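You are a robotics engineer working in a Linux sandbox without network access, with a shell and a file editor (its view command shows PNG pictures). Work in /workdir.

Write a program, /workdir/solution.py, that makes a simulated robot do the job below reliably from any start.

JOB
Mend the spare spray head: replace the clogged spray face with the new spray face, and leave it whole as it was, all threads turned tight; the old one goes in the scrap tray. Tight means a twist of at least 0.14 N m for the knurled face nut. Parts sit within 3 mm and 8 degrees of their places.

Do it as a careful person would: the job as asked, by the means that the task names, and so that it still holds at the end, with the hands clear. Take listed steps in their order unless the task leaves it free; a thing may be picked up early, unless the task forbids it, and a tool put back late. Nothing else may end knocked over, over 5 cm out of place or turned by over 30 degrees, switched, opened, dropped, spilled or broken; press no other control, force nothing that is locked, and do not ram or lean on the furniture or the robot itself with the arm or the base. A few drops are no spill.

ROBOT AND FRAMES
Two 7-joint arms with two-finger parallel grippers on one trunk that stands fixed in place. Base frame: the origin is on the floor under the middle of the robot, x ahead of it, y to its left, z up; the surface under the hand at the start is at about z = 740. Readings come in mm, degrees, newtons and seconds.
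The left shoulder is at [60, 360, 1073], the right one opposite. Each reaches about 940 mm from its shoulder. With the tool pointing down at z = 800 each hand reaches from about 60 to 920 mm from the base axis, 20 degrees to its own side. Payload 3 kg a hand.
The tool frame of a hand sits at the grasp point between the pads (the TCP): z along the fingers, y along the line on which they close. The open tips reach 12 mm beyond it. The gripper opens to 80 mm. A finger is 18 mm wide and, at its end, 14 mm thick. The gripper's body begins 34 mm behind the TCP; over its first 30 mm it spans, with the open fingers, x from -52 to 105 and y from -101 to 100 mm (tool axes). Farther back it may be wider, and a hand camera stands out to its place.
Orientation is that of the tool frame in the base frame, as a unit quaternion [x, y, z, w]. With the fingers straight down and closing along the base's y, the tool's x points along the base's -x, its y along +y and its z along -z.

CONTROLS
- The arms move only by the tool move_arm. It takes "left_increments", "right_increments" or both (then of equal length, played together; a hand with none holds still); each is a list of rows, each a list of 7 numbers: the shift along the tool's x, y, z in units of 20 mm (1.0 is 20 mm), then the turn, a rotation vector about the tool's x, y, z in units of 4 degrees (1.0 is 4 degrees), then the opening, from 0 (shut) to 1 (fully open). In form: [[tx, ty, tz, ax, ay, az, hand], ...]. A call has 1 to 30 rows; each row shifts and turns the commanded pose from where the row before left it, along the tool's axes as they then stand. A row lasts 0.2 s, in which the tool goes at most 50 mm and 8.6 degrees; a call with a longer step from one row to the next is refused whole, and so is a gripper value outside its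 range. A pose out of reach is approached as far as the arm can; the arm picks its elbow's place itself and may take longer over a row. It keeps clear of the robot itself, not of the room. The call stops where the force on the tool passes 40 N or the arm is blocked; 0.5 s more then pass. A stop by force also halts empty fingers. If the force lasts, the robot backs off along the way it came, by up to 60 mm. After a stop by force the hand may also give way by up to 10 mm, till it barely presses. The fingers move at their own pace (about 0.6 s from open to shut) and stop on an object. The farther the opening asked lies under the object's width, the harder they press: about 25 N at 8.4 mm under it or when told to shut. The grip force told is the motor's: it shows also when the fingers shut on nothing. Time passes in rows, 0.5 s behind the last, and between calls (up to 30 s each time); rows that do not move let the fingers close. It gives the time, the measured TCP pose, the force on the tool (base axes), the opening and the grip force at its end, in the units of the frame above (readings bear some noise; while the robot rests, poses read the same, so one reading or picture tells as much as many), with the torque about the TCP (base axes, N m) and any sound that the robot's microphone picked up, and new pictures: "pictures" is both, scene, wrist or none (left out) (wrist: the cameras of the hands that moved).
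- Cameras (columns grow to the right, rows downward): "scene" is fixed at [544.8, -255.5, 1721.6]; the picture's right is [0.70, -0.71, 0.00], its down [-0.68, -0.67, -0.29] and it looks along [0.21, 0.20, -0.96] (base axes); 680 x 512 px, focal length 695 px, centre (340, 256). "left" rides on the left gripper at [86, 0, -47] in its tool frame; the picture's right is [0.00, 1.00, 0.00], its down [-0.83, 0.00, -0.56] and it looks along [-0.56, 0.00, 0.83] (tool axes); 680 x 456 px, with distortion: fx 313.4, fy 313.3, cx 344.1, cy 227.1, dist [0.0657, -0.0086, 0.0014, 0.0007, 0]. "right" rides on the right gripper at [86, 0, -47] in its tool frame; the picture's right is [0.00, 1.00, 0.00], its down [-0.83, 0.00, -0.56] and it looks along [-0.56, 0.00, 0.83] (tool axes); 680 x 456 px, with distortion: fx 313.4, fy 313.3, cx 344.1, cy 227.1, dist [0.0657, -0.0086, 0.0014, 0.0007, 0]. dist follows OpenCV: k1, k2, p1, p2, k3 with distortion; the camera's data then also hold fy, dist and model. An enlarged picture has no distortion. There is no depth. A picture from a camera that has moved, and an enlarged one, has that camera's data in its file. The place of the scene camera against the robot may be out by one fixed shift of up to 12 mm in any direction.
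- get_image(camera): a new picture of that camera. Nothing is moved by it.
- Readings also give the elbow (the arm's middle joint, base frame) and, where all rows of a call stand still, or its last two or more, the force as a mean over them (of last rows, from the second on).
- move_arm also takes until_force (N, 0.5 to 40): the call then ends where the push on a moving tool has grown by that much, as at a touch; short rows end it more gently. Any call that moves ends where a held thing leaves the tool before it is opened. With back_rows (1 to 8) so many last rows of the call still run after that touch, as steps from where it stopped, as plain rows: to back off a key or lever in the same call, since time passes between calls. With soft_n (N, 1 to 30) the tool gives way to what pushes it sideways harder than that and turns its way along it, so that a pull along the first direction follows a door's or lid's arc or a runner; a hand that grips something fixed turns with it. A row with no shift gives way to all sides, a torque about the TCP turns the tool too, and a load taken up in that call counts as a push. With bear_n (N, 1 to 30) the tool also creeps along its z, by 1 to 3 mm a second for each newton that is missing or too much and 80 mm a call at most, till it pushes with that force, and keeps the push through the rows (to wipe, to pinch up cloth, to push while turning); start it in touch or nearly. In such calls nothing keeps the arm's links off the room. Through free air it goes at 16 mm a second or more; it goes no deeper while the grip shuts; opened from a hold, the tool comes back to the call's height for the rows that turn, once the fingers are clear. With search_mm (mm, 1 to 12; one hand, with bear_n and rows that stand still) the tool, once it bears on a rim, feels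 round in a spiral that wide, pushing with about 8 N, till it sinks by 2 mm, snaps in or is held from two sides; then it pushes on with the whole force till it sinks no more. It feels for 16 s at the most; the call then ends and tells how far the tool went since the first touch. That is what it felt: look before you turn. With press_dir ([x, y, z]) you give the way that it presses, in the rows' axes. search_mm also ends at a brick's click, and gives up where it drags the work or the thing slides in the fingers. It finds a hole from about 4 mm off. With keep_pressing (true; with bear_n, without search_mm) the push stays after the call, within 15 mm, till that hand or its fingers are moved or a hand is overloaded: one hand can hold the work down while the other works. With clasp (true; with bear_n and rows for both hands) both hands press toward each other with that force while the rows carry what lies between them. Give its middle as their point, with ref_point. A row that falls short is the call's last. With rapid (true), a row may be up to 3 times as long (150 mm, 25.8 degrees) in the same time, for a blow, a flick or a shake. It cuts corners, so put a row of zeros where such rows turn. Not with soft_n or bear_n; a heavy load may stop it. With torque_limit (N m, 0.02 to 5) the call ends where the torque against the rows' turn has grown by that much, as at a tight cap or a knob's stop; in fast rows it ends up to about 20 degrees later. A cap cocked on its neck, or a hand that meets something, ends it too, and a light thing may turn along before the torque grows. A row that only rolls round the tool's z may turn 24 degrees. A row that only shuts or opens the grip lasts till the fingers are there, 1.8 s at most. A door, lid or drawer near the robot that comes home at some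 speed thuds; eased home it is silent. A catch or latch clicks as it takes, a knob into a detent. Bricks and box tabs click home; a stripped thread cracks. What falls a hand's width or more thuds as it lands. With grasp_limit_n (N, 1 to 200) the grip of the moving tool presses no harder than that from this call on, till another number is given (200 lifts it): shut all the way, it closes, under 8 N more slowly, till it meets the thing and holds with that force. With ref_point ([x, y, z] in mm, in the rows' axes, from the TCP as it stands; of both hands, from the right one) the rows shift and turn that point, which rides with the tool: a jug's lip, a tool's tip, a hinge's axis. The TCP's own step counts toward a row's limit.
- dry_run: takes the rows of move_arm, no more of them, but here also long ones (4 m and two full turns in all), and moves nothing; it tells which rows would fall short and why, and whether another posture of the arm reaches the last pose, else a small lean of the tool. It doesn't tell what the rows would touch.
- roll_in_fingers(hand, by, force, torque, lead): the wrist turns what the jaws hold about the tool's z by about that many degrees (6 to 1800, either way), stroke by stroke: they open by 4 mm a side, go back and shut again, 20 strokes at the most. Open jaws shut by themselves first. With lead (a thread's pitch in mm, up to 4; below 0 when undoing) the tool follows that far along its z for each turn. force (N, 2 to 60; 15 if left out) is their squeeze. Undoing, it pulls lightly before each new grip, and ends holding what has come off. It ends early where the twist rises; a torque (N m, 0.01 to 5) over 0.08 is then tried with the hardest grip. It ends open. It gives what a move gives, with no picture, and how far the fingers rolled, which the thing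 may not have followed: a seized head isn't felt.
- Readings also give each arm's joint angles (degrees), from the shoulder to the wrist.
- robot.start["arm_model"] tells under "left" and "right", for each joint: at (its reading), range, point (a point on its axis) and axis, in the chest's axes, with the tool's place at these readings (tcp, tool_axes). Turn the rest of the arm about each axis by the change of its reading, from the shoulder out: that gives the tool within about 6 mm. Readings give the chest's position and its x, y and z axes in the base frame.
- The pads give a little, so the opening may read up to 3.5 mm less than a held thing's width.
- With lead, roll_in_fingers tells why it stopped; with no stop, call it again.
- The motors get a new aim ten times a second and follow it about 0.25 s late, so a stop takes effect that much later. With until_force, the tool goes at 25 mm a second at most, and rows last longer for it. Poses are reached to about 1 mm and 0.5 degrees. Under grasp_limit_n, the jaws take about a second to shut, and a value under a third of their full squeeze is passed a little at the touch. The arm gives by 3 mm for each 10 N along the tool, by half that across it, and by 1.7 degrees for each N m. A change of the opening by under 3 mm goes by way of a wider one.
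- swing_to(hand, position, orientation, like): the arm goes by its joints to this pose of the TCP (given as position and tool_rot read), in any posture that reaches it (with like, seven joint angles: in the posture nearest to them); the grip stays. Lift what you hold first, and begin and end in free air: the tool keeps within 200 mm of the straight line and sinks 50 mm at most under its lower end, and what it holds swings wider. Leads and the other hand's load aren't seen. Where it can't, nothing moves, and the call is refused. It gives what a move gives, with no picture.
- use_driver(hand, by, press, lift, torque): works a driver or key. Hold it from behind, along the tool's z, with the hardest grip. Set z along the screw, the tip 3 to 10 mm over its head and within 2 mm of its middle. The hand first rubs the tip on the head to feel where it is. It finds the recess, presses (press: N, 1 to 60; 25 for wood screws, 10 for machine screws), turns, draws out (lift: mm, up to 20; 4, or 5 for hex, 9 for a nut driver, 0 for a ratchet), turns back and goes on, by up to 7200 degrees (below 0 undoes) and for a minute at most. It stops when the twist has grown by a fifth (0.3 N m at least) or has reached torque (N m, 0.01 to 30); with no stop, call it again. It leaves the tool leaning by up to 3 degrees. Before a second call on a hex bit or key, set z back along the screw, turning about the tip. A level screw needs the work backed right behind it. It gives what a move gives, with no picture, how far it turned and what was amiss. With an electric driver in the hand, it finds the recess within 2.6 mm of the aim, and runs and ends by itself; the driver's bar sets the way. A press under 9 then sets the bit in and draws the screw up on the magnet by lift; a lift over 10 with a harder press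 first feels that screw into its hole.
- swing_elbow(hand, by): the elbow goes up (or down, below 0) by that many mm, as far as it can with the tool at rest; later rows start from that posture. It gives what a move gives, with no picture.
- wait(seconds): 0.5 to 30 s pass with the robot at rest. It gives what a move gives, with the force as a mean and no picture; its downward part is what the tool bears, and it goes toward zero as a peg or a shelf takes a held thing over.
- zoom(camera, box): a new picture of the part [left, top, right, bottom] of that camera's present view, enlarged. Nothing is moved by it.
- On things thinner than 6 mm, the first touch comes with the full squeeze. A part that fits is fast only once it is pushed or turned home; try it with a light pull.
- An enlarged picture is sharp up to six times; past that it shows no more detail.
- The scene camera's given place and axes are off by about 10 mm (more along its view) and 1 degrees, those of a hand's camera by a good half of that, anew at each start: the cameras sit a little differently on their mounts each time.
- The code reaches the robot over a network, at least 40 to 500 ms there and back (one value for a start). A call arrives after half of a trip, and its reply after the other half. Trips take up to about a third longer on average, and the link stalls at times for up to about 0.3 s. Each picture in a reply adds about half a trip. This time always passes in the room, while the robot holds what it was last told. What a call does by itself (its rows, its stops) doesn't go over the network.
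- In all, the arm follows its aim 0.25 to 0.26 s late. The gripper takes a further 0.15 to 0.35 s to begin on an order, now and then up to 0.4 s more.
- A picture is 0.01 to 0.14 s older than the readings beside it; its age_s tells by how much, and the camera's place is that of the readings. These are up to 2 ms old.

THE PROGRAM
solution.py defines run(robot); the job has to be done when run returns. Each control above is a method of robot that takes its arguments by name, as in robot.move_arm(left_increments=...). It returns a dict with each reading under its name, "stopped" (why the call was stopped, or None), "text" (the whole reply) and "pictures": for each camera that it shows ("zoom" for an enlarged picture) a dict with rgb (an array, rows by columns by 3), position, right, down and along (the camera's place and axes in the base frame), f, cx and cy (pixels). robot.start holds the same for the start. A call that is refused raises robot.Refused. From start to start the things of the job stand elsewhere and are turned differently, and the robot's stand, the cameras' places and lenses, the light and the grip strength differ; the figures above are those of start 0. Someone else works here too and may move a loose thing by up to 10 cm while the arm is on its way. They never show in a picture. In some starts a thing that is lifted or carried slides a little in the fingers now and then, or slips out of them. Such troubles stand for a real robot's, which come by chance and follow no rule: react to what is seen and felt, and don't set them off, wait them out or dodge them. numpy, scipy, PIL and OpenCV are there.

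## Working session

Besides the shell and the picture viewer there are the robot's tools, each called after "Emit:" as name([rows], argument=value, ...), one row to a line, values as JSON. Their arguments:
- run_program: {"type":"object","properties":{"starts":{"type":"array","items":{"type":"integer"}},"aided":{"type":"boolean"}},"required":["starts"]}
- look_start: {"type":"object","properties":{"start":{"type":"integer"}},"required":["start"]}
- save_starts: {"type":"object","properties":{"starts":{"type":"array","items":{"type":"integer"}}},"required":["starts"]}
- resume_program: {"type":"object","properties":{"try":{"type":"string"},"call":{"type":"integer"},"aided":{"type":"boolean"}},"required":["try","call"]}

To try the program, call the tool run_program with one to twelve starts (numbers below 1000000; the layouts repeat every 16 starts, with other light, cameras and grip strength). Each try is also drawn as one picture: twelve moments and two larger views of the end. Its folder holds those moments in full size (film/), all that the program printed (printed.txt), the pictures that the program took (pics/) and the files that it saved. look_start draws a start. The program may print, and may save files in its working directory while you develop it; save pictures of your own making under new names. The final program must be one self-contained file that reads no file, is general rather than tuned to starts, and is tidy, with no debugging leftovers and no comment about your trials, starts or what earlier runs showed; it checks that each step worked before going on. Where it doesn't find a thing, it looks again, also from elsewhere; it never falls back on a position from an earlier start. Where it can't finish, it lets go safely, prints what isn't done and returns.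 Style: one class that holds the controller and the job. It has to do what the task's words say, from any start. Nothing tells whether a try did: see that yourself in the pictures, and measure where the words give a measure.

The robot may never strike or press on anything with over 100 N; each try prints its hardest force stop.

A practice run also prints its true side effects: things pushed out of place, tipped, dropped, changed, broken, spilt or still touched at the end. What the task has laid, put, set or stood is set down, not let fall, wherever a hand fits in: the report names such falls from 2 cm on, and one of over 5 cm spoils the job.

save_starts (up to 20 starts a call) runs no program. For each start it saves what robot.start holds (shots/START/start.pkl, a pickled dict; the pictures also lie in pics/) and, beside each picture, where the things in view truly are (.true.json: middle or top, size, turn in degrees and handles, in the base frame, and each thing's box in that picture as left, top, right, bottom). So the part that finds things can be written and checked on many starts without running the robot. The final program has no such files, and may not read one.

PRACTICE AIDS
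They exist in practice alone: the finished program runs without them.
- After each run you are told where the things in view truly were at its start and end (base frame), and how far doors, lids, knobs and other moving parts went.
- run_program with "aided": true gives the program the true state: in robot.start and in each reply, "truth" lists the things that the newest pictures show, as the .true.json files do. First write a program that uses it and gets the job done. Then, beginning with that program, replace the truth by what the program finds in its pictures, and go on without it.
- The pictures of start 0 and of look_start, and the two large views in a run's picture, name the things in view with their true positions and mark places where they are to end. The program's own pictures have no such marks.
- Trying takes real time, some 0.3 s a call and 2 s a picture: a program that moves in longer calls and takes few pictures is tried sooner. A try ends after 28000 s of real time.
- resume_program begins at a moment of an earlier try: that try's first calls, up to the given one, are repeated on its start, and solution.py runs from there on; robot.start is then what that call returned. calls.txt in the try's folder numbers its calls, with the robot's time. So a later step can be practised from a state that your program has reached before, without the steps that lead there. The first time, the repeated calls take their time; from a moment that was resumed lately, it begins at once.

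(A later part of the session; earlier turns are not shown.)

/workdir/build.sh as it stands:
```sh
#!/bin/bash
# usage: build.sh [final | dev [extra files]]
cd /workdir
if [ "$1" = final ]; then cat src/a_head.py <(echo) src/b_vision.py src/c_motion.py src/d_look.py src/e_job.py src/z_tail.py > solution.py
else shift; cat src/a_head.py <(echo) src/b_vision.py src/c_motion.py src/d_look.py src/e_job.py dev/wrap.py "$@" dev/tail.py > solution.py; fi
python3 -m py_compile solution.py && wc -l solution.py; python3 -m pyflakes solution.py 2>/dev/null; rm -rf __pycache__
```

```bash
cd /workdir && cat src/e_job.py src/z_tail.py dev/wrap.py dev/tail.py
```

```text
    # ------------------------------------------------------------------ taking and setting down

    def best_of(self, choices, boxes, least=1.0):
        """The choice of hand, pose and opening that is in reach and has most room for its cost; or None."""
        best, most = None, -np.inf
        for choice in sorted(choices, key=lambda choice: choice.cost):
            pose = choice.hand, choice.position, choice.turn
            if 20 - choice.cost <= most:
                break
            if self.reaches(*pose) and self.reaches(choice.hand, choice.position + 60 * UP, choice.turn):
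                choice.room = min(20, self.clearance(self.hand_points(*pose, choice.opening), boxes))
                worth = (choice.room + 3 * min(0, choice.room - 4) - choice.cost
                         - abs(self.wrist_angle(*pose) - WRIST_MIDDLE) / 40)
                if choice.room > least and worth > most:
                    best, most = choice, worth
        return best

    @staticmethod
    def jaw_for(part, play=20):
        return min(80, 2 * part.radius + play)

    def plan_grasp(self, part, wanted):
        """How to take a loose part: best upright and with the wanted hand, and not as was blocked before."""
        floor = part.at[2] - self.depth(part, part.axis)
        boxes, choices = self.obstacles(skip=part), []
        for yaw, tilt in product(range(0, 360, 10), (0, -10, 10, -15, 15, -20, 20, -25, 25, -30, 30, -35, 35)):
            turn = self.spin(yaw) * DOWN * Rotation.from_euler("y", tilt, degrees=True)
            tips = FINGER_TIP * np.cos(np.radians(tilt)) + 9 * abs(np.sin(np.radians(tilt)))
            position = np.r_[part.at[:2], max(part.at[2] + part.grip, floor + tips + 1.2)]
            blocked = sum(norm(position - place) < 15 and abs(turn.apply([0, 1, 0]) @ across) > 0.96
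                          for place, across in self.blocked)
            for hand, play in product(HANDS, (20, 10)):
                cost = 14 * (hand != wanted or tilt != 0) + abs(tilt) / 2 + 7 * (play == 10) + 30 * blocked
                choices.append(Record(cost=cost, hand=hand, position=position, turn=turn,
                                      opening=self.jaw_for(part, play)))
        grasp = self.best_of(choices, boxes[boxes[:, 6] > floor + 3], least=-8)
        if grasp is None:
            raise RuntimeError(f"no hand can get at the {part.name}")
        return grasp

    def close_on(self, part):
        self.set_grip(0)
        if abs(self.reading("opening") + 0.8 - 2 * part.radius) > 3:
            self.set_grip(self.jaw_for(part))
            self.rise(40)
            raise LookupError(f"the fingers missed the {part.name}")
        position, turn = self.pose()
        self.load = Record(part=part, offset=turn.inv().apply(part.at - position) * [1, 0, 1],
                           axis=turn.inv().apply(part.axis))

    def reach_round(self, part, position, turn, opening=None):
        """Lowers the open fingers round a part."""
        self.opening[self.hand] = opening or self.jaw_for(part)
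        above = np.r_[position[:2], part.at[2] + self.depth(part, part.axis) + FINGER_TIP + 8]
        if self.follow([(above, turn)], 12) or self.follow([(position + UP, turn)], 5, until_force=5):
            self.blocked.append((position, turn.apply([0, 1, 0])))
            self.rise(40)
            raise LookupError(f"the fingers met something at the {part.name}")
        self.settle(position, turn)

    def pick_up(self, part, wanted):
        """Takes a loose part up, with the wanted hand if that can be done."""
        if part.at is None:
            self.locate(part)
        for _ in range(4):
            grasp, before = self.plan_grasp(part, wanted), part.at
            self.switch(grasp.hand)
            self.opening[self.hand] = 80
            self.travel(grasp.position + 60 * UP, grasp.turn)
            if not self.read_part(part, part.at):
                self.locate(part)
            elif norm(part.at - before) < 4:
                self.reach_round(part, grasp.position + (part.at - before) * [1, 1, 0], grasp.turn, grasp.opening)
                self.close_on(part)
                self.rise(30)
                return
        raise LookupError(f"the {part.name} does not stay in its place")

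    def put_poses(self, place, cost=0.0):
        """The ways to set the load down level at a place."""
        part = self.load.part
        level = self.turn_onto(part.axis, UP) * self.pose()[1]
        middle = np.r_[place[:2], self.floor_at(place) + part.half]
        return [Record(cost=cost + abs(yaw) / 30, hand=self.hand, turn=self.spin(yaw) * level,
                       position=middle - (self.spin(yaw) * level).apply(self.load.offset), opening=self.jaw_for(part, 14))
                for yaw in range(-180, 180, 20)]

    def set_down(self, put):
        """Lowers the load by feel at a planned pose and lets go; tells whether it found its floor there."""
        part = self.load.part
        self.travel(put.position + 42 * UP, put.turn)
        if not self.follow([(put.position + 12 * UP, put.turn)], 5, until_force=4):
            self.follow([(put.position - 8 * UP, put.turn)], 2, until_force=3)
        if self.pose()[0][2] > put.position[2] + 14:
            self.rise(40)
            return False
        self.set_grip(put.opening)
        part.at, part.axis = np.r_[part.at[:2], self.floor_at(part.at) + part.half], UP
        self.rise(50)
        return True

    def park(self, hands=()):
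        """Sets the load down on plain table nearby, where this hand and the given ones reach it upright."""
        part = self.load.part
        for _ in range(3):
            boxes = self.obstacles()
            plain = cv2.distanceTransform((~self.rough).astype(np.uint8), cv2.DIST_L2, 3) * MAP_STEP
            spots = np.c_[MAP[::10, ::10].reshape(-1, 2), np.full((MAP_CELLS // 10) ** 2, TABLE_Z)]
            room = np.minimum(plain[::10, ::10].ravel(), self.gaps(spots, boxes).min(axis=1))
            stretch = np.max([norm(self.from_shoulder(hand, spots)[:, :2], axis=1) for hand in (self.hand, *hands)], axis=0)
            cost = (norm(spots - part.at, axis=1) / 25 + np.maximum(0, 90 - room) / 4
                    + np.maximum(0, stretch - 680) / 12 + np.maximum(0, 500 - spots[:, 0]) / 8)
            cost[(room < part.radius + 20) | (stretch > 770)] = np.inf
            choices = [choice for i in np.argsort(cost)[:25] if cost[i] < np.inf
                       for choice in self.put_poses(spots[i], cost[i])]
            put = self.best_of(choices, boxes)
            if put is None:
                break
            if self.set_down(put):
                return
            self.rough |= norm(MAP - put.position[:2], axis=2) < 70
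        raise RuntimeError(f"there is no room to set the {part.name} down")

    def fetch(self, part):
        """Gets a loose part upright into the main hand, by way of the table if it lies out of its reach."""
        for _ in range(3):
            self.pick_up(part, self.main)
            if self.hand == self.main and self.angle_between(self.load.axis, -UP) < 5:
                return
            self.park([self.main])
        raise LookupError(f"the {part.name} does not get into the right hand")

    # ------------------------------------------------------------------ work on the head

    def over_head(self, wrist=0.0):
        """Brings the open main hand over the head, and measures the head."""
        self.switch(self.main)
        self.hover(self.head, 65, wrist)
        self.measure_head()

    def grip_on_head(self, part, wrist=0.0):
        self.over_head(wrist)
        self.reach_round(part, part.at + part.grip * UP, self.attitude(self.head, wrist))
        self.close_on(part)

    def comes_off(self):
        """Tries the held part with a light pull, and goes back if it is fast."""
        before = self.pose()[0][2]
        self.rise(3.5, 2, hold=3)
        if self.pose()[0][2] > before + 1.5 and self.reading("mean force")[2] > -3.5:
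            return True
        self.rise(-3.5, 2)
        return False

    def grip_nut_anew(self, wrist, height):
        """Lets go of the nut, winds the wrist to that angle and grips it again at a height over its seat."""
        nut = self.nut
        self.set_grip(36)
        self.roll(SIDE[self.hand] * (self.wrist_angle(self.hand, *self.pose()) - wrist), lead=0)
        nut.at = self.head + (nut.seat + height) * UP
        self.settle(nut.at + nut.grip * UP, self.attitude(self.head, wrist), 1.0)
        self.close_on(nut)

    def wound_for(self, way):
        """The wrist angle from which a stroke that tightens (1) or undoes (-1) begins."""
        return WRIST_MIDDLE + way * SIDE[self.main] * STROKE / 2

    def unscrew(self):
        self.grip_on_head(self.nut, self.wound_for(-1))
        for stroke in range(1, 17):
            self.roll(-STROKE)
            height = stroke * PITCH * STROKE / 360
            if height > THREAD - 1.5 and self.comes_off():
                return
            self.grip_nut_anew(self.wound_for(-1), min(height, THREAD))
        raise RuntimeError("the nut does not come off")

    def take_off(self, part):
        """Takes a part off the head and lifts it clear of the stud."""
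        if part is self.nut:
            self.unscrew()
        else:
            self.grip_on_head(part)
            self.rise(10, 2)
        part.on_head = False
        self.rise(self.head[2] + STUD_TOP + 10 + part.half - part.at[2], 8)

    def lower_onto_head(self, part, wrist, entry, rest):
        """Brings the load over the head and lowers it by feel. Its underside meets the head at the
        height entry if it is off the middle, and it comes to rest with its middle at the height rest."""
        self.travel(self.head + (88 if part is self.ring else 60) * UP, self.attitude(self.head, wrist))
        self.measure_head()
        self.measure_load()
        turn = self.turn_onto(part.axis, UP) * self.pose()[1]
        home = self.head + rest * UP - turn.apply(self.load.offset)
        rim = home + (entry + part.half - rest) * UP
        self.follow([(rim + 15 * UP, turn), (rim + 3 * UP, turn)], 10)
        self.settle(rim + 3 * UP, turn, 0.6)
        self.rise(home[2] - rim[2] - 6, 3, until_force=4)
        if self.pose()[0][2] > home[2] + 3:
            self.press(8, 3, search_mm=4)
        if self.pose()[0][2] > home[2] + 3:
            self.rise(rim[2] + 15 - self.pose()[0][2], 5)
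            raise LookupError(f"the {part.name} does not go onto the head")

    def let_go_on_head(self, part):
        part.on_head = True
        self.set_grip(self.jaw_for(part))
        self.rise(self.head[2] + 40 - self.pose()[0][2])

    def run_nut_down(self):
        """Turns the nut in quick strokes until it is snug; ends with a fresh grip."""
        for stroke in range(1, 17):
            stopped = self.roll(STROKE, torque_limit=SNUG)
            self.grip_nut_anew(self.wound_for(1), max(0.0, THREAD - stroke * PITCH * STROKE / 360))
            if stopped and self.roll(45, step=3, torque_limit=TIGHT):
                return
            if stopped:
                self.grip_nut_anew(self.wound_for(1), max(0.0, THREAD - stroke * PITCH * STROKE / 360))
        raise LookupError("the nut does not take its thread")

    def tighten(self):
        """Turns the snug nut finger-tight, then proves with a fresh grip that it bears the twist."""
        for _ in range(4):
            self.grip_nut_anew(WRIST_MIDDLE, 0)
            self.roll(30, step=3, torque_limit=TWIST_MOST)
            self.grip_nut_anew(WRIST_MIDDLE, 0)
            if self.roll(12, step=2, torque_limit=TIGHT):
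                return
        raise RuntimeError("the nut does not get tight")

    def nut_height(self):
        """How far the nut stands over its seat, felt with the shut fingertips."""
        top = self.head + (self.nut.seat + self.nut.half + FINGER_TIP) * UP
        self.follow([(top + 12 * UP, self.pose()[1])])
        self.set_grip(0)
        self.rise(-16, 2, until_force=3)
        height = self.pose()[0][2] - top[2]
        self.rise(20)
        return height

    # ------------------------------------------------------------------ the job

    def prepare(self, _):
        views = self.find_head()
        self.main = self.nearest_hand(self.head)
        for hand in sorted(HANDS, key=lambda hand: hand == self.main):
            self.switch(hand)
            self.calibrate()
        self.map_table(views)
        self.new.at = next(iter(self.likely_places(self.new, views)), None)

    def draw_head_near(self):
        """Slides the valve a little nearer by its head, if the upright hand cannot reach that."""
        for _ in range(3):
            way = self.from_shoulder(self.main, self.head) * [1, 1, 0]
            beyond = norm(way) - EASY_REACH
            if beyond < 5:
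                return
            if beyond > 42:
                break
            self.over_head()
            turn = self.attitude(self.head, 0, 5 + beyond / 3)
            self.reach_round(self.ring, self.ring.at + 3 * UP, turn)
            self.set_grip(0)
            self.follow([(self.pose()[0] - (beyond + 3) * way / norm(way), turn)], 3)
            self.set_grip(80)
            self.set_head(np.r_[self.pose()[0][:2], self.head[2]])
            self.rise(50)
            self.over_head()
        raise RuntimeError("the spray head is out of reach")

    def strip(self, part):
        if part.on_head:
            self.draw_head_near()
            self.take_off(part)
            self.park()

    def scrap(self, old):
        """Sets the old face down in the tray, by way of the table if only the other hand reaches that."""
        if self.tray is None:
            self.look_for_tray()
        hand = self.nearest_hand(self.tray.at)
        if old.on_head:
            self.take_off(old)
        else:
            self.pick_up(old, hand)
        put = self.plan_put_in_tray()
        if put is None:
            self.park([hand])
            self.pick_up(old, hand)
            put = self.plan_put_in_tray()
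        if put is None or not self.set_down(put):
            self.tray = None
            raise LookupError("the way into the tray is not free")
        self.hover(old.at, 150)
        self.tray = self.find_tray([self.look()])
        if not (self.read_part(old, old.at) and self.within(self.tray, TRAY, old.at, old.radius)):
            raise LookupError(f"the {old.name} is not seen in the tray")

    def plan_put_in_tray(self):
        inward = -self.heading(self.bearing(self.hand, self.tray.at))
        choices = [choice for shift in (0, 8, 16) for choice in self.put_poses(self.tray.at + shift * inward, shift / 4)]
        return self.best_of(choices, self.obstacles())

    def look_for_tray(self):
        for attempt in range(len(VANTAGES)):
            self.map_table(self.survey(attempt))
            if self.tray:
                return
        raise RuntimeError("the scrap tray is not found")

    def fit_face(self, new):
        if not new.on_head:
            self.fetch(new)
            self.lower_onto_head(new, 0, STUD_TOP, new.seat)
            self.press(10)
            self.let_go_on_head(new)
        self.over_head()

    def fit_ring(self, ring):
        self.fetch(ring)
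        self.heard = ""
        self.lower_onto_head(ring, 0, 0, ring.seat)
        for force in (10, 16, 22):
            self.press(force)
            if "snap" in self.heard:
                return self.let_go_on_head(ring)
        self.rise(45, 5)
        raise LookupError(f"the {ring.name} does not snap home")

    def fit_nut(self, nut):
        if nut.on_head:
            self.take_off(nut)
        else:
            self.fetch(nut)
        self.lower_onto_head(nut, self.wound_for(1), STUD_TOP, nut.seat + THREAD)
        self.press(3)
        nut.on_head = True
        self.rise(-1)
        self.run_nut_down()
        self.tighten()
        self.let_go_on_head(nut)
        if self.nut_height() > 1.5:
            raise LookupError("the nut is tight above its seat")

    def recover(self, part):
        """Frees the hand after a trouble, and finds the head and the part again."""
        if self.load and self.load.part.on_head:
            self.let_go_on_head(self.load.part)
        elif self.load:
            self.park()
        if part and self.head_lost:
            self.map_table(self.find_head())
        if part and not part.on_head:
            self.locate(part)

    def attempt(self, step, part):
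        for tried in range(TRIES):
            try:
                if tried:
                    self.recover(part)
                return step(part)
            except LookupError as trouble:
                print(f"Trying again: {trouble}.")
        raise RuntimeError("it went wrong too often")

    def mend(self):
        steps = [("find the spray head", self.prepare, None),
                 ("take the nut off", self.strip, self.nut),
                 ("take the bumper ring off", self.strip, self.ring),
                 ("put the clogged face in the scrap tray", self.scrap, self.old),
                 ("fit the new face", self.fit_face, self.new),
                 ("fit the bumper ring", self.fit_ring, self.ring),
                 ("turn the nut tight", self.fit_nut, self.nut)]
        try:
            while steps:
                self.attempt(*steps[0][1:])
                steps.pop(0)
        except (RuntimeError, self.robot.Refused) as trouble:
            print(f"Stopped: {trouble}. Not done: {'; '.join(step[0] for step in steps)}.")
        self.withdraw()

    def withdraw(self):
        """Sets down whatever is held, and takes the hand clear of the work."""
        for leave in (lambda: self.recover(None), self.rest):
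            try:
                leave()
            except (LookupError, RuntimeError, self.robot.Refused) as trouble:
                print(f"While leaving: {trouble}.")


def run(robot):
    SprayHeadRepair(robot).mend()


import time as _time, pickle as _pickle, traceback as _tb
np.set_printoptions(precision=1, suppress=True, linewidth=200)
def _r(x):
    if isinstance(x, Record): return getattr(x,'name',None) or '{'+' '.join(f'{k}={_r(v)}' for k,v in vars(x).items() if k in('at','axis','fit','hand','position','room','yaw','score','tint'))+'}'
    if isinstance(x, np.ndarray): return (str(x.round(2).tolist()) if abs(x).max()<=1.001 else str(x.round(1).tolist())) if x.size<8 else 'arr'
    if isinstance(x, Rotation): return 'R'+str((x*DOWN.inv()).as_euler('xyz',degrees=True).round().tolist())
    if isinstance(x, (list,tuple)): return '['+','.join(_r(y) for y in x[:4])+']'
    if isinstance(x, (float,np.floating)): return f'{x:.2f}'
    return str(x)[:40]
class Dev(SprayHeadRepair):
    level=0; truth={}; nview=0
    def note(self,*a): print(' '*self.level+' '.join(str(x) for x in a))
    def tr(self,*names):
        return ' '.join(f"{k[:9]}{[int(x) for x in t['centre']]}y{t['yaw']:.0f}t{t.get('tilt')}" for k,t in self.truth.items() if 'centre' in t and any(n in k for n in names))
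    def take_truth(self,r):
        for t in r.get('truth',[]) or []: self.truth[t['name']]=t
    def play(self,rows,**o):
        try: return super().play(rows,**o)
        finally:
            L=self.state; h=self.hand; p,R=self.pose(); self.truth={}; self.take_truth(L)
            e=(R*DOWN.inv()).as_euler('xyz',degrees=True)
            ex=' | '.join(l[:150] for l in L['text'].split('\n') if not l.startswith(('time','left','right','chest','stops so far')))
            if 'heard' in L['text'] and 'heard' not in L: ex+=str(list(L))
            F=L.get(h+'_mean force',L[h+'_contact_force']); j=L[h+'_joint angles']
            names=[self.load.part.name[:7]] if self.load else []
            self.note(f". t{L['time']:.0f} n{len(rows)} {h[0]} {p[0]:.1f},{p[1]:.1f},{p[2]:.1f} e{e[0]:.1f},{e[1]:.1f},{e[2]:.0f} F{F[0]:.1f},{F[1]:.1f},{F[2]:.1f} Tz{L[h+'_torque'][2]} o{L[h+'_opening']} g{L[h+'_grasp_force']} j{j[2]:.0f},{j[3]:.0f},{j[6]:.0f} {ex} {self.tr(*names,'valve')}")
    def as_view(self,picture,hand):
        v=super().as_view(picture,hand); Dev.nview+=1
        _pickle.dump(dict(pic=picture,hand=hand,mount=self.mount[hand].copy(),grey=self.grey[hand],opening=self.opening[hand],pose=(self.pose()[0],self.pose()[1].as_quat()),truth=dict(self.truth)),open(f'v{Dev.nview:03d}.pkl','wb'))
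        self.note('view',Dev.nview); return v
def _wrap(name):
    f=getattr(Dev,name)
    def g(self,*a,**k):
        self.note('>',name,*[_r(x) for x in a if not (isinstance(x,Record) and hasattr(x,'rgb'))]); Dev.level+=1; t=_time.process_time()
        try: r=f(self,*a,**k)
        finally: Dev.level-=1
        extra=''
        if name in('read_part',): extra=_r(a[0].at)+_r(a[0].axis)+' true '+self.tr(a[0].name[:7])
        if name in('measure_load','close_on'): extra='offset '+_r(self.load.offset)+_r(self.load.axis)+' at '+_r(self.load.part.at)+' true '+self.tr(self.load.part.name[:7])
        if name in('measure_head','calibrate'): extra=_r(self.head)+str(self.mount[self.hand].round(2).tolist())+' true '+self.tr('face','valve','ring','nut')
        if name=='map_table': extra=f'leaf{_r(self.leaflet)} tray{_r(self.tray)} pan{_r(self.pan)}'
        if r is not None or extra: self.note('<',name,_r(r),extra,f'cpu{_time.process_time()-t:.1f}')
        return r
    setattr(Dev,name,g)
def _wrap_all():
    for n in 'prepare find_head calibrate map_table measure_head read_part locate measure_load plan_grasp close_on pick_up set_down park fetch unscrew take_off lower_onto_head press fit_face fit_ring fit_nut tighten scrap comes_off fit_outline likely_places survey hover let_go_on_head draw_head_near nut_height recover run_nut_down right_up tumble find_tray'.split():
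        if hasattr(Dev,n): _wrap(n)

_wrap_all()
def run(robot):
    try: Dev(robot).mend()
    except Exception: print(_tb.format_exc())
```

```bash
cd /workdir && ./build.sh dev
```

```text
1258 solution.py
```

Emit:
run_program(starts=[1,12,0,5], aided=true)

```text
start 1: the program ran to its end; ended at 482 s after 274 calls; force stops 0; side effects: none; picture: runs/010_start1/film.png
truly, at the start (base frame, mm): spare spray valve middle [613.0, -89.0, 791.0], turned -86.0 degrees; new spray face middle [731.0, -86.0, 746.0], turned -29.0 degrees; bumper ring middle [610.0, -49.0, 820.0], turned -86.0 degrees; knurled face nut middle [610.0, -49.0, 840.0], turned -86.0 degrees; clogged spray face middle [610.0, -49.0, 824.0], turned -86.0 degrees; scrap top [752.0, -329.0, 744.0], turned -106.0 degrees; scrap tray middle [752.0, -329.0, 756.0], turned -106.0 degrees; spare parts pan middle [705.0, 150.0, 747.0], turned -90.0 degrees
truly, at the end (base frame, mm): spare spray valve middle [613.0, -88.0, 791.0], turned -86.0 degrees; new spray face middle [611.0, -48.0, 824.0], turned 170.0 degrees; bumper ring middle [610.0, -48.0, 820.0], turned -146.0 degrees; knurled face nut middle [610.0, -48.0, 840.0], turned -140.0 degrees; clogged spray face middle [759.0, -334.0, 750.0], turned -107.0 degrees; scrap top [752.0, -329.0, 744.0], turned -106.0 degrees
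1 o36.4 g0.0 j19,108,-36  spare spr[613, -88, 791]y-86t0
  > close_on knurled face nut
   . t461 n1 r 610.5,-49.0,849.4 e0.3,-0.1,75 F-2.0,0.5,0.3 Tz0.04 o21.4 g25.5 j19,108,-36  spare spr[613, -88, 791]y-86t0
  < close_on None offset [0.5, -0.0, 8.9][-0.01, 0.02, -1.0] at [611.2, -49.7, 840.5] true knurled f[611, -48, 840]y-140t0 cpu0.0
  . t464 n10 r 610.4,-48.6,849.2 e0.1,0.1,45 F-4.5,1.5,1.1 Tz0.23 o21.7 g25.0 j13,108,-9  spare spr[613, -88, 791]y-86t0 knurled f[611, -48, 840]y-140t0
  . t466 n1 r 610.5,-48.7,849.2 e0.1,0.1,45 F-0.2,0.6,0.2 Tz-0.02 o36.5 g0.1 j13,108,-8  spare spr[613, -88, 791]y-86t0
  . t467 n2 r 611.6,-49.2,849.8 e0.2,-0.3,74 F-0.9,0.0,-0.1 Tz-0.05 o36.5 g0.1 j19,108,-35  spare spr[613, -88, 791]y-86t0
  . t468 n1 r 611.9,-50.0,848.7 e-0.1,0.1,74 F0.2,-0.1,-0.2 Tz-0.02 o36.5 g0.0 j18,108,-35  spare spr[613, -88, 791]y-86t0
  > close_on knurled face nut
   . t469 n1 r 610.2,-49.1,848.5 e-0.0,0.2,75 F-2.4,-0.1,0.7 Tz0.07 o21.2 g25.2 j18,108,-35  spare spr[613, -88, 791]y-86t0
  < close_on None offset [0.3, -0.0, 8.0][-0.01, 0.01, -1.0] at [611.2, -49.7, 840.5] true knurled f[610, -48, 840]y-140t0 cpu0.0
  . t470 n6 r 610.1,-49.3,848.5 e0.1,0.1,74 F-0.4,0.3,0.2 Tz-0.11 o21.6 g25.2 j18,108,-34 stopped in row 2 (right hand): the torque grew by the amount asked; the commanded pose is now the measured one spare spr[613, -88, 791]y-86t0 knurled f[610, -48, 840]y-140t0
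 > let_go_on_head knurled face nut
  . t471 n1 r 610.2,-49.3,848.5 e-0.0,0.2,74 F-0.1,-0.1,-0.3 Tz0.01 o42.6 g0.1 j18,108,-35  spare spr[613, -88, 791]y-86t0
  . t472 n2 r 610.0,-49.3,869.8 e-0.0,0.2,74 F0.9,-0.1,0.2 Tz-0.02 o42.6 g0.1 j19,109,-35  spare spr[613, -88, 791]y-86t0
 > nut_height
  . t473 n1 r 611.6,-49.8,875.3 e-0.0,0.2,74 F0.5,0.2,-0.5 Tz0.04 o42.6 g0.0 j19,108,-36  spare spr[613, -88, 791]y-86t0
  . t475 n1 r 611.5,-49.9,875.2 e-0.0,0.2,74 F-0.0,0.0,-0.0 Tz0.03 o0.0 g20.0 j19,108,-36  spare spr[613, -88, 791]y-86t0
  . t477 n8 r 611.7,-49.3,863.1 e-0.0,0.2,74 F0.1,0.2,-0.4 Tz-0.01 o0.0 g19.4 j19,108,-35 stopped in row 8 (right hand): the force on the tool changed by as much as was asked; the commanded pose now lies on the row's line, as far along as t spare spr[613, -88, 791]y-86t0
  . t478 n1 r 610.8,-49.4,883.0 e0.1,0.1,74 F0.1,-0.5,-0.7 Tz0.0 o0.0 g19.7 j20,108,-36  spare spr[613, -88, 791]y-86t0
 < nut_height -0.30  cpu0.0
> recover None
. t482 n17 r 419.7,-429.6,1080.5 e0.1,0.0,-0 F0.0,-0.8,0.6 Tz-0.04 o79.8 g0.1 j2,149,-12  spare spr[613, -88, 791]y-86t0

start 12: the program ran to its end; ended at 449 s after 264 calls; force stops 0; side effects: none; picture: runs/010_start12/film.png
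truly, at the start (base frame, mm): spare spray valve middle [797.0, -91.0, 791.0], turned -101.0 degrees; new spray face middle [671.0, 155.0, 746.0], turned 144.0 degrees; bumper ring middle [805.0, -52.0, 820.0], turned -101.0 degrees; knurled face nut middle [805.0, -52.0, 840.0], turned -101.0 degrees; clogged spray face middle [805.0, -52.0, 824.0], turned -101.0 degrees; scrap top [812.0, -326.0, 744.0], turned -80.0 degrees; spare parts pan middle [805.0, 150.0, 747.0], turned -90.0 degrees
truly, at the end (base frame, mm): spare spray valve middle [783.0, -96.0, 791.0], turned -94.0 degrees; new spray face middle [785.0, -57.0, 824.0], turned 76.0 degrees; bumper ring middle [786.0, -57.0, 820.0], turned -98.0 degrees; knurled face nut middle [786.0, -57.0, 840.0], turned -130.0 degrees; clogged spray face middle [815.0, -328.0, 750.0], turned -94.0 degrees; scrap top [812.0, -326.0, 744.0], turned -80.0 degrees
one offset [-0.4, -0.0, 8.8][-0.01, 0.01, -1.0] at [785.9, -56.6, 840.5] true knurled f[786, -57, 840]y-128t0 cpu0.0
  . t430 n10 r 785.5,-56.7,849.4 e0.0,0.0,38 F-0.1,0.3,0.4 Tz0.08 o21.3 g25.2 j6,54,-13  spare spr[783, -96, 791]y-95t0 knurled f[786, -57, 840]y-130t0
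  . t431 n1 r 785.6,-56.7,849.4 e0.0,0.0,38 F-0.1,0.3,-0.3 Tz-0.01 o36.2 g0.1 j6,54,-13  spare spr[783, -96, 791]y-95t0
  . t432 n2 r 785.4,-56.4,850.2 e-0.1,0.1,68 F0.3,-0.1,-0.5 Tz-0.02 o36.2 g0.0 j11,54,-41  spare spr[783, -96, 791]y-95t0
  . t433 n1 r 785.4,-56.5,850.2 e-0.1,0.1,68 F-0.3,0.2,-0.3 Tz0.03 o36.2 g0.0 j11,54,-41  spare spr[783, -96, 791]y-95t0
  . t434 n1 r 786.3,-56.8,847.6 e-0.1,0.1,68 F0.1,-0.5,-0.6 Tz0.02 o36.2 g0.0 j11,54,-41  spare spr[783, -96, 791]y-95t0
  . t434 n1 r 786.2,-57.0,849.2 e-0.1,0.1,68 F-0.3,0.1,-0.4 Tz0.0 o36.2 g0.1 j11,54,-41  spare spr[783, -96, 791]y-95t0
  > close_on knurled face nut
   . t436 n1 r 785.7,-56.8,849.2 e-0.0,0.2,68 F-1.3,0.3,0.4 Tz0.01 o21.4 g25.0 j11,54,-41  spare spr[783, -96, 791]y-94t0
  < close_on None offset [-0.3, -0.0, 8.7][-0.01, 0.0, -1.0] at [785.9, -56.6, 840.5] true knurled f[786, -57, 840]y-130t0 cpu0.0
  . t437 n6 r 785.8,-57.0,849.3 e0.0,0.0,63 F-0.9,-0.2,-0.4 Tz-0.06 o21.4 g24.6 j10,54,-36 stopped in row 4 (right hand): the torque grew by the amount asked; the commanded pose is now the measured one spare spr[783, -96, 791]y-94t0 knurled f[786, -57, 840]y-130t0
 > let_go_on_head knurled face nut
  . t438 n1 r 785.8,-57.0,849.4 e0.0,0.0,63 F-0.2,0.3,-0.3 Tz-0.05 o42.5 g0.0 j10,54,-37  spare spr[783, -96, 791]y-94t0
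  . t439 n2 r 785.0,-57.3,869.5 e0.0,0.0,63 F-0.4,-0.3,0.6 Tz0.0 o42.5 g0.1 j10,55,-37  spare spr[783, -96, 791]y-94t0
 > nut_height
  . t440 n1 r 786.3,-56.5,876.3 e0.0,0.0,63 F1.1,0.3,0.3 Tz-0.03 o42.5 g0.1 j10,54,-37  spare spr[783, -96, 791]y-94t0
  . t441 n1 r 786.3,-56.7,876.3 e0.0,0.0,63 F0.0,0.1,-0.1 Tz-0.03 o0.2 g15.2 j10,54,-37  spare spr[783, -96, 791]y-94t0
  . t444 n8 r 785.8,-56.1,863.2 e0.0,0.0,63 F0.7,0.0,0.7 Tz0.03 o0.2 g14.6 j10,54,-37 stopped in row 8 (right hand): the force on the tool changed by as much as was asked; the commanded pose now lies on the row's line, as far along as t spare spr[783, -96, 791]y-94t0
  . t444 n1 r 786.8,-54.9,881.3 e0.0,0.0,63 F-0.4,-0.7,-0.2 Tz0.0 o0.2 g14.6 j10,53,-37  spare spr[783, -96, 791]y-94t0
 < nut_height -0.20  cpu0.0
> recover None
. t449 n20 r 418.1,-428.6,1082.5 e0.0,-0.2,-0 F0.7,0.0,0.3 Tz-0.01 o80.1 g0.1 j-4,149,-9  spare spr[783, -96, 791]y-94t0

start 0: the program ran to its end; ended at 276 s after 137 calls; force stops 0; side effects: none; picture: runs/010_start0/film.png
truly, at the start (base frame, mm): spare spray valve middle [690.0, -105.0, 791.0], turned -81.0 degrees; new spray face middle [833.0, -25.0, 746.0], turned 1.0 degrees; bumper ring middle [683.0, -65.0, 820.0], turned -81.0 degrees; knurled face nut middle [683.0, -65.0, 840.0], turned -81.0 degrees; clogged spray face middle [683.0, -65.0, 824.0], turned -81.0 degrees; scrap top [819.0, -314.0, 744.0], turned -118.0 degrees; spare parts pan middle [805.0, 150.0, 747.0], turned -90.0 degrees; scrap tray middle [819.0, -314.0, 756.0], turned -118.0 degrees
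truly, at the end (base frame, mm): spare spray valve middle [690.0, -105.0, 791.0], turned -81.0 degrees; new spray face middle [833.0, -25.0, 746.0], turned 1.0 degrees; bumper ring middle [683.0, -65.0, 820.0], turned -81.0 degrees; knurled face nut middle [683.0, -65.0, 840.0], turned -81.0 degrees; clogged spray face middle [683.0, -65.0, 824.0], turned -81.0 degrees; scrap top [819.0, -314.0, 744.0], turned -118.0 degrees
9.8,968.9 e-0.0,0.3,-64 F-0.4,-0.3,-0.5 Tz0.01 o80.2 g0.1 j127,47,-48  spare spr[690, -105, 791]y-81t0
  view 54
  > hover [680.7, -60.2, 830.0] 140 -100 -70
   . t233 n10 l 631.1,-11.3,969.3 e0.2,-0.1,-134 F-0.1,0.0,-0.7 Tz0.01 o80.2 g0.0 j128,92,-121  spare spr[690, -105, 791]y-81t0
  view 55
  > hover [680.7, -60.2, 830.0] 70 -150 0
   . t236 n8 l 680.4,-60.4,899.5 e-0.1,0.1,176 F-0.1,-0.4,1.4 Tz-0.01 o80.2 g0.1 j140,71,-166  spare spr[690, -105, 791]y-81t0
  view 56
Trying again: the spray head is not where it was.
> recover None
> prepare None
 > find_head
  > survey 0
   . t242 n26 l 499.3,169.8,1121.1 e-0.3,-0.1,0 F0.1,-0.3,0.0 Tz0.03 o80.2 g0.1 j66,123,-11  spare spr[690, -105, 791]y-81t0
   view 57
   . t245 n11 l 421.2,430.1,1079.7 e-0.1,0.2,0 F0.5,0.4,-0.5 Tz0.0 o80.2 g0.1 j46,147,-40  spare spr[690, -105, 791]y-81t0
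   . t248 n12 r 500.2,-168.4,1120.7 e-0.1,-0.2,-0 F0.4,-0.1,-0.3 Tz0.02 o80.0 g0.0 j64,124,-5  spare spr[690, -105, 791]y-81t0
   view 58
  < survey [{hand=left},{hand=right}]  cpu0.2
  > hover [688.7, -100.6, 830.0] 100 0
   . t252 n8 r 689.5,-99.1,929.8 e0.3,0.2,23 F0.0,-0.2,0.1 Tz-0.03 o80.0 g0.1 j122,92,-25  spare spr[690, -105, 791]y-81t0
  view 59
  view 60
 < find_head [{hand=left},{hand=right}]  cpu1.9
 . t257 n17 r 419.2,-428.6,1077.9 e0.0,0.0,-0 F-0.9,1.2,-0.5 Tz-0.03 o80.0 g0.0 j44,148,-38  spare spr[690, -105, 791]y-81t0
 > calibrate
  > hover [680.5, -60.5, 830.0] 70 30 0
   . t262 n20 l 677.9,-60.3,900.3 e0.3,0.1,-4 F-0.3,-0.6,-0.3 Tz0.03 o80.2 g0.2 j120,70,8  spare spr[690, -105, 791]y-81t0
  view 61
  > hover [680.5, -60.5, 830.0] 140 -30 70
   . t265 n10 l 744.0,-29.2,969.8 e-0.1,-0.3,-65 F0.1,-0.1,-0.2 Tz0.02 o80.2 g0.2 j126,46,-49  spare spr[690, -105, 791]y-81t0
  view 62
  > hover [680.5, -60.5, 830.0] 140 -100 -70
   . t268 n10 l 629.6,-12.4,969.2 e-0.1,0.0,-134 F0.1,0.1,0.0 Tz-0.02 o80.2 g0.0 j126,92,-122  spare spr[690, -105, 791]y-81t0
  view 63
  > hover [680.5, -60.5, 830.0] 70 -150 0
   . t270 n8 l 682.6,-58.8,898.9 e-0.0,0.2,176 F-0.7,-0.4,0.4 Tz0.01 o80.2 g0.1 j140,71,-166  spare spr[690, -105, 791]y-81t0
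  view 64
Trying again: the spray head is not where it was.
Stopped: it went wrong too often. Not done: find the spray head; take the nut off; take the bumper ring off; put the clogged face in the scrap tray; fit the new face; fit the bumper ring; turn the nut tight.
> recover None
. t276 n26 l 418.7,428.0,1081.5 e0.0,0.1,0 F-0.3,0.0,-0.7 Tz-0.02 o80.2 g0.0 j49,146,-44  spare spr[690, -105, 791]y-81t0

start 5: the program ran to its end; ended at 528 s after 299 calls; force stops 0; side effects: none; picture: runs/010_start5/film.png
truly, at the start (base frame, mm): spare spray valve middle [682.0, 17.0, 791.0], turned -80.0 degrees; new spray face middle [840.0, -19.0, 746.0], turned -99.0 degrees; bumper ring middle [675.0, 56.0, 820.0], turned -80.0 degrees; knurled face nut middle [675.0, 56.0, 840.0], turned -80.0 degrees; clogged spray face middle [675.0, 56.0, 824.0], turned -80.0 degrees; scrap top [787.0, -198.0, 744.0], turned -59.0 degrees; scrap tray middle [787.0, -198.0, 756.0], turned -59.0 degrees; spare parts pan middle [766.0, 250.0, 747.0], turned -91.0 degrees
truly, at the end (base frame, mm): spare spray valve middle [682.0, 17.0, 791.0], turned -80.0 degrees; new spray face middle [675.0, 56.0, 824.0], turned -116.0 degrees; bumper ring middle [520.0, 39.0, 754.0], turned 29.0 degrees; knurled face nut middle [580.0, 181.0, 750.0], turned 156.0 degrees; clogged spray face middle [790.0, -201.0, 750.0], turned -119.0 degrees; scrap top [787.0, -198.0, 744.0], turned -59.0 degrees
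-0.2 Tz0.0 o79.9 g0.0 j10,123,3  spare spr[682, 17, 791]y-80t0
   . t506 n7 l 519.9,38.8,756.1 e-0.1,-0.0,-40 F0.0,0.5,-0.5 Tz-0.02 o79.9 g0.0 j9,122,4  spare spr[682, 17, 791]y-80t0
   > close_on bumper ring
    . t508 n1 l 519.9,38.8,756.2 e0.0,-0.1,-40 F0.1,0.0,0.1 Tz-0.02 o58.7 g37.0 j9,122,4  spare spr[682, 17, 791]y-80t0
   < close_on None offset [0.1, 0.0, 2.2][-0.0, 0.0, -1.0] at [520.0, 39.0, 754.0] true bumper ri[520, 39, 754]y15t0 cpu0.0
   . t509 n2 l 519.3,39.0,786.0 e-0.1,-0.0,-40 F0.6,-0.2,-0.2 Tz0.02 o58.7 g37.1 j10,124,3  spare spr[682, 17, 791]y-80t0 bumper ri[519, 39, 784]y15t0
 > lower_onto_head bumper ring 0 0 -10
  . t512 n13 l 675.4,55.2,918.5 e0.3,0.1,-26 F0.0,1.0,-0.4 Tz0.01 o58.7 g37.0 j8,94,4  spare spr[682, 17, 791]y-80t0 bumper ri[676, 55, 916]y29t0
  > measure_head
   view 53
  < measure_head None [675.4, 55.9, 830.0][-0.69, -1.62, -3.01, 0.38, -0.7, 0.16] true spare spr[682, 17, 791]y-80t0 new spray[675, 56, 824]y-116t0 bumper ri[676, 55, 916]y29t0 knurled f[580, 181, 750]y156t0 clogged s[790, -201, 750]y-119t0 cpu0.1
  > measure_load
   view 54
   > fit_outline bumper ring [[{hand=left},arr]] [675.3, 55.3, 916.3] R[180.0, -0.0, 154.0] [3,0.30,3,0.50]
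   < fit_outline {at=[675.5, 55.1, 913.1] axis=[0.17, -0.09, 0.98] fit=0.41}  cpu0.4
Trying again: the bumper ring lies askew in the fingers.
Stopped: it went wrong too often. Not done: fit the bumper ring; turn the nut tight.
> recover None
 > park
  > set_down {hand=left position=[520.1, 40.0, 756.2] room=20}
   . t517 n12 l 521.9,41.4,797.8 e-0.0,-0.4,-26 F0.1,0.6,-0.6 Tz-0.01 o58.7 g36.9 j8,124,15  spare spr[682, 17, 791]y-80t0 bumper ri[522, 42, 795]y29t0
   . t519 n6 l 519.3,39.2,769.1 e-0.0,-0.4,-26 F-0.1,-0.6,0.3 Tz0.0 o58.7 g36.6 j8,123,16  spare spr[682, 17, 791]y-80t0 bumper ri[519, 39, 767]y29t0
   . t521 n11 l 519.7,39.0,756.4 e0.2,-0.1,-26 F-0.5,-0.7,0.6 Tz0.0 o58.7 g36.7 j7,122,16 stopped in row 9 (left hand): the force on the tool changed by as much as was asked; the commanded pose now lies on the row's line, as far along as th spare spr[682, 17, 791]y-80t0 bumper ri[520, 39, 754]y29t0
   . t523 n1 l 519.7,38.9,756.4 e0.2,-0.1,-26 F0.0,0.1,-0.2 Tz0.05 o73.8 g0.1 j7,122,16  spare spr[682, 17, 791]y-80t0
   . t524 n3 l 519.0,40.3,806.0 e0.2,-0.1,-26 F0.1,0.4,-0.2 Tz0.02 o73.8 g0.1 j9,124,15  spare spr[682, 17, 791]y-80t0
  < set_down True  cpu0.1
. t528 n17 l 423.2,429.7,1079.8 e-0.0,0.2,-0 F0.3,0.4,-0.6 Tz-0.01 o80.0 g0.1 j-9,148,-6  spare spr[682, 17, 791]y-80t0
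```

```bash
ls /workdir/runs
```

```text
002_start2
003_start6
004_start6
005_start6
006_start1
007_start1
008_start6
009_start1
009_start6
010_start0
010_start1
010_start12
010_start5
```

```bash
cd /workdir && cat dev/lib.py dev/mont.py; head -50 runs/010_start0/printed.txt | cut -c1-220; grep -n "Trying\|Stopped" runs/010_start*/printed.txt | cut -c1-200
```

```text
import pickle,json,glob,sys,time,numpy as np
from PIL import Image
exec(''.join(open(f'/workdir/src/{n}.py').read() for n in 'a_head b_vision c_motion d_look e_job'.split()))
np.set_printoptions(precision=2,suppress=True,linewidth=200)
def load(run,n):
    D=pickle.load(open(f'/workdir/runs/{run}/v{n:03d}.pkl','rb'))
    J=SprayHeadRepair(Record(start=pickle.load(open('/workdir/shots/0/start.pkl','rb'))))
    h=J.hand=D['hand']; J.grey[h]=D['grey']; J.mount[h]=D['mount']; J.opening[h]=D['opening']
    J.state=dict(J.state); J.state[h+'_position']=D['pose'][0]; J.state[h+'_tool_rot']=D['pose'][1]
    v=J.as_view(D['pic'],h); J.look=lambda *a:v
    return J,v,D
def rgb8(v): return np.clip(v.rgb,0,255).astype(np.uint8).copy()
def dots(im,P,c):
    for p in P: cv2.circle(im,(int(round(p[0])),int(round(p[1]))),1,c,-1)
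def poly(im,P,c): cv2.polylines(im,[np.round(P*8).astype(np.int32)],True,c,1,cv2.LINE_AA,3)
def mont(ims,cols=2,out='/tmp/a.png',scale=1):
    ims=[cv2.resize(i,(int(680*scale),int(456*scale)),interpolation=cv2.INTER_AREA) for i in ims]
    while len(ims)%cols: ims.append(0*ims[0])
    Image.fromarray(np.vstack([np.hstack(ims[i:i+cols]) for i in range(0,len(ims),cols)])).save(out)
import sys
from PIL import Image
out=sys.argv[1]; cols=int(sys.argv[2]); sc=float(sys.argv[3]); fs=sys.argv[4:]
ims=[Image.open(f).convert('RGB') for f in fs]
ims=[i.resize((int(i.width*sc),int(i.height*sc)),Image.LANCZOS) for i in ims]
w=max(i.width for i in ims);h=max(i.height for i in ims)
M=Image.new('RGB',(w*cols,h*((len(ims)+cols-1)//cols)))
for k,i in enumerate(ims): M.paste(i,(w*(k%cols),h*(k//cols)))
M.save(out)
> prepare None
 > find_head
  > survey 0
   . t2 n6 l 500.1,170.9,1122.0 e-0.0,-0.1,0 F0.7,-0.6,-0.5 Tz0.02 o80.2 g0.0 j4,126,22  spare spr[690, -105, 791]y-81t0
   view 1
   . t5 n11 l 419.9,427.8,1077.4 e0.0,0.0,0 F-0.5,-0.6,-0.2 Tz0.02 o80.2 g0.0 j-14,149,-3  spare spr[690, -105, 791]y-81t0
   . t8 n10 r 501.3,-171.2,1121.1 e0.0,0.0,0 F-0.2,0.9,-0.1 Tz0.02 o80.0 g0.0 j15,126,20  spare spr[690, -105, 791]y-81t0
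   view 2
  < survey [{hand=left},{hand=right}]  cpu0.2
  > hover [688.7, -100.6, 830.0] 100 0
   . t13 n8 r 686.4,-98.8,928.5 e-0.1,0.0,23 F0.3,-0.1,0.1 Tz0.0 o80.0 g0.0 j14,96,6  spare spr[690, -105, 791]y-81t0
  view 3
  view 4
 < find_head [{hand=left},{hand=right}]  cpu3.0
 . t18 n17 r 419.3,-432.3,1080.3 e0.3,-0.1,-0 F0.3,0.6,0.1 Tz-0.03 o80.0 g0.1 j-2,149,-10  spare spr[690, -105, 791]y-81t0
 > calibrate
  > hover [680.6, -60.3, 830.0] 70 30 0
   . t22 n20 l 678.8,-61.0,900.9 e0.1,0.3,-4 F0.1,0.1,-0.6 Tz-0.01 o80.2 g0.1 j4,73,32  spare spr[690, -105, 791]y-81t0
  view 5
  > hover [680.6, -60.3, 830.0] 140 -30 70
   . t25 n10 l 744.7,-27.0,971.1 e0.0,-0.3,-64 F0.3,0.5,-1.3 Tz-0.02 o80.2 g0.2 j13,49,-31  spare spr[690, -105, 791]y-81t0
  view 6
  > hover [680.6, -60.3, 830.0] 140 -100 -70
   . t28 n10 l 630.0,-12.0,969.0 e0.2,-0.1,-134 F-0.1,0.2,-0.2 Tz-0.03 o80.2 g0.0 j27,93,-92  spare spr[690, -105, 791]y-81t0
  view 7
  > hover [680.6, -60.3, 830.0] 70 -150 0
   . t31 n8 l 679.6,-60.6,899.7 e-0.1,0.1,176 F-0.2,0.9,0.3 Tz0.01 o80.2 g0.0 j31,72,-137  spare spr[690, -105, 791]y-81t0
  view 8
Trying again: the spray head is not where it was.
> recover None
> prepare None
 > find_head
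  > survey 0
   . t37 n26 l 499.6,168.7,1121.5 e0.2,-0.2,1 F0.3,0.1,-0.3 Tz0.0 o80.2 g0.1 j18,126,20  spare spr[690, -105, 791]y-81t0
   view 9
   . t40 n11 l 421.6,429.6,1079.2 e-0.0,0.3,-0 F-0.3,-0.7,0.0 Tz0.0 o80.2 g0.1 j-4,149,-9  spare spr[690, -105, 791]y-81t0
   . t43 n12 r 498.5,-169.0,1120.4 e-0.1,0.1,0 F0.8,-1.1,-0.1 Tz-0.03 o80.0 g0.1 j20,126,19  spare spr[690, -105, 791]y-81t0
   view 10
  < survey [{hand=left},{hand=right}]  cpu0.2
  > hover [686.7, -101.0, 830.0] 100 0
   . t47 n8 r 690.3,-101.6,927.7 e0.1,-0.1,22 F0.5,-0.5,-0.5 Tz-0.02 o80.0 g0.0 j20,95,8  spare spr[690, -105, 791]y-81t0
  view 11
  view 12
 < find_head [{hand=left},{hand=right}]  cpu1.9
 . t52 n17 r 418.3,-428.6,1081.4 e-0.2,-0.1,0 F0.8,-0.8,0.9 Tz-0.01 o80.0 g0.0 j4,149,-13  spare spr[690, -105, 791]y-81t0
 > calibrate
  > hover [680.6, -60.4, 830.0] 70 30 0
   . t57 n20 l 681.0,-60.9,903.9 e-0.2,-0.0,-4 F-0.3,-0.4,0.2 Tz0.0 o80.2 g0.0 j15,72,36  spare spr[690, -105, 791]y-81t0
  view 13
  > hover [680.6, -60.4, 830.0] 140 -30 70
runs/010_start0/printed.txt:29:Trying again: the spray head is not where it was.
runs/010_start0/printed.txt:59:Trying again: the spray head is not where it was.
runs/010_start0/printed.txt:89:Trying again: the spray head is not where it was.
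runs/010_start0/printed.txt:119:Trying again: the spray head is not where it was.
runs/010_start0/printed.txt:149:Trying again: the spray head is not where it was.
runs/010_start0/printed.txt:179:Trying again: the spray head is not where it was.
runs/010_start0/printed.txt:209:Trying again: the spray head is not where it was.
runs/010_start0/printed.txt:239:Trying again: the spray head is not where it was.
runs/010_start0/printed.txt:240:Stopped: it went wrong too often. Not done: find the spray head; take the nut off; take the bumper ring off; put the clogged face in the scrap tray; fit the new face; f
runs/010_start1/printed.txt:267:Trying again: the bumper ring lies askew in the fingers.
runs/010_start1/printed.txt:305:Trying again: the bumper ring has left the fingers.
runs/010_start5/printed.txt:317:Trying again: the bumper ring lies askew in the fingers.
runs/010_start5/printed.txt:361:Trying again: the bumper ring lies askew in the fingers.
runs/010_start5/printed.txt:406:Trying again: the bumper ring lies askew in the fingers.
runs/010_start5/printed.txt:451:Trying again: the bumper ring lies askew in the fingers.
runs/010_start5/printed.txt:496:Trying again: the bumper ring lies askew in the fingers.
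runs/010_start5/printed.txt:542:Trying again: the bumper ring lies askew in the fingers.
runs/010_start5/printed.txt:587:Trying again: the bumper ring lies askew in the fingers.
runs/010_start5/printed.txt:631:Trying again: the bumper ring lies askew in the fingers.
runs/010_start5/printed.txt:632:Stopped: it went wrong too often. Not done: fit the bumper ring; turn the nut tight.
```

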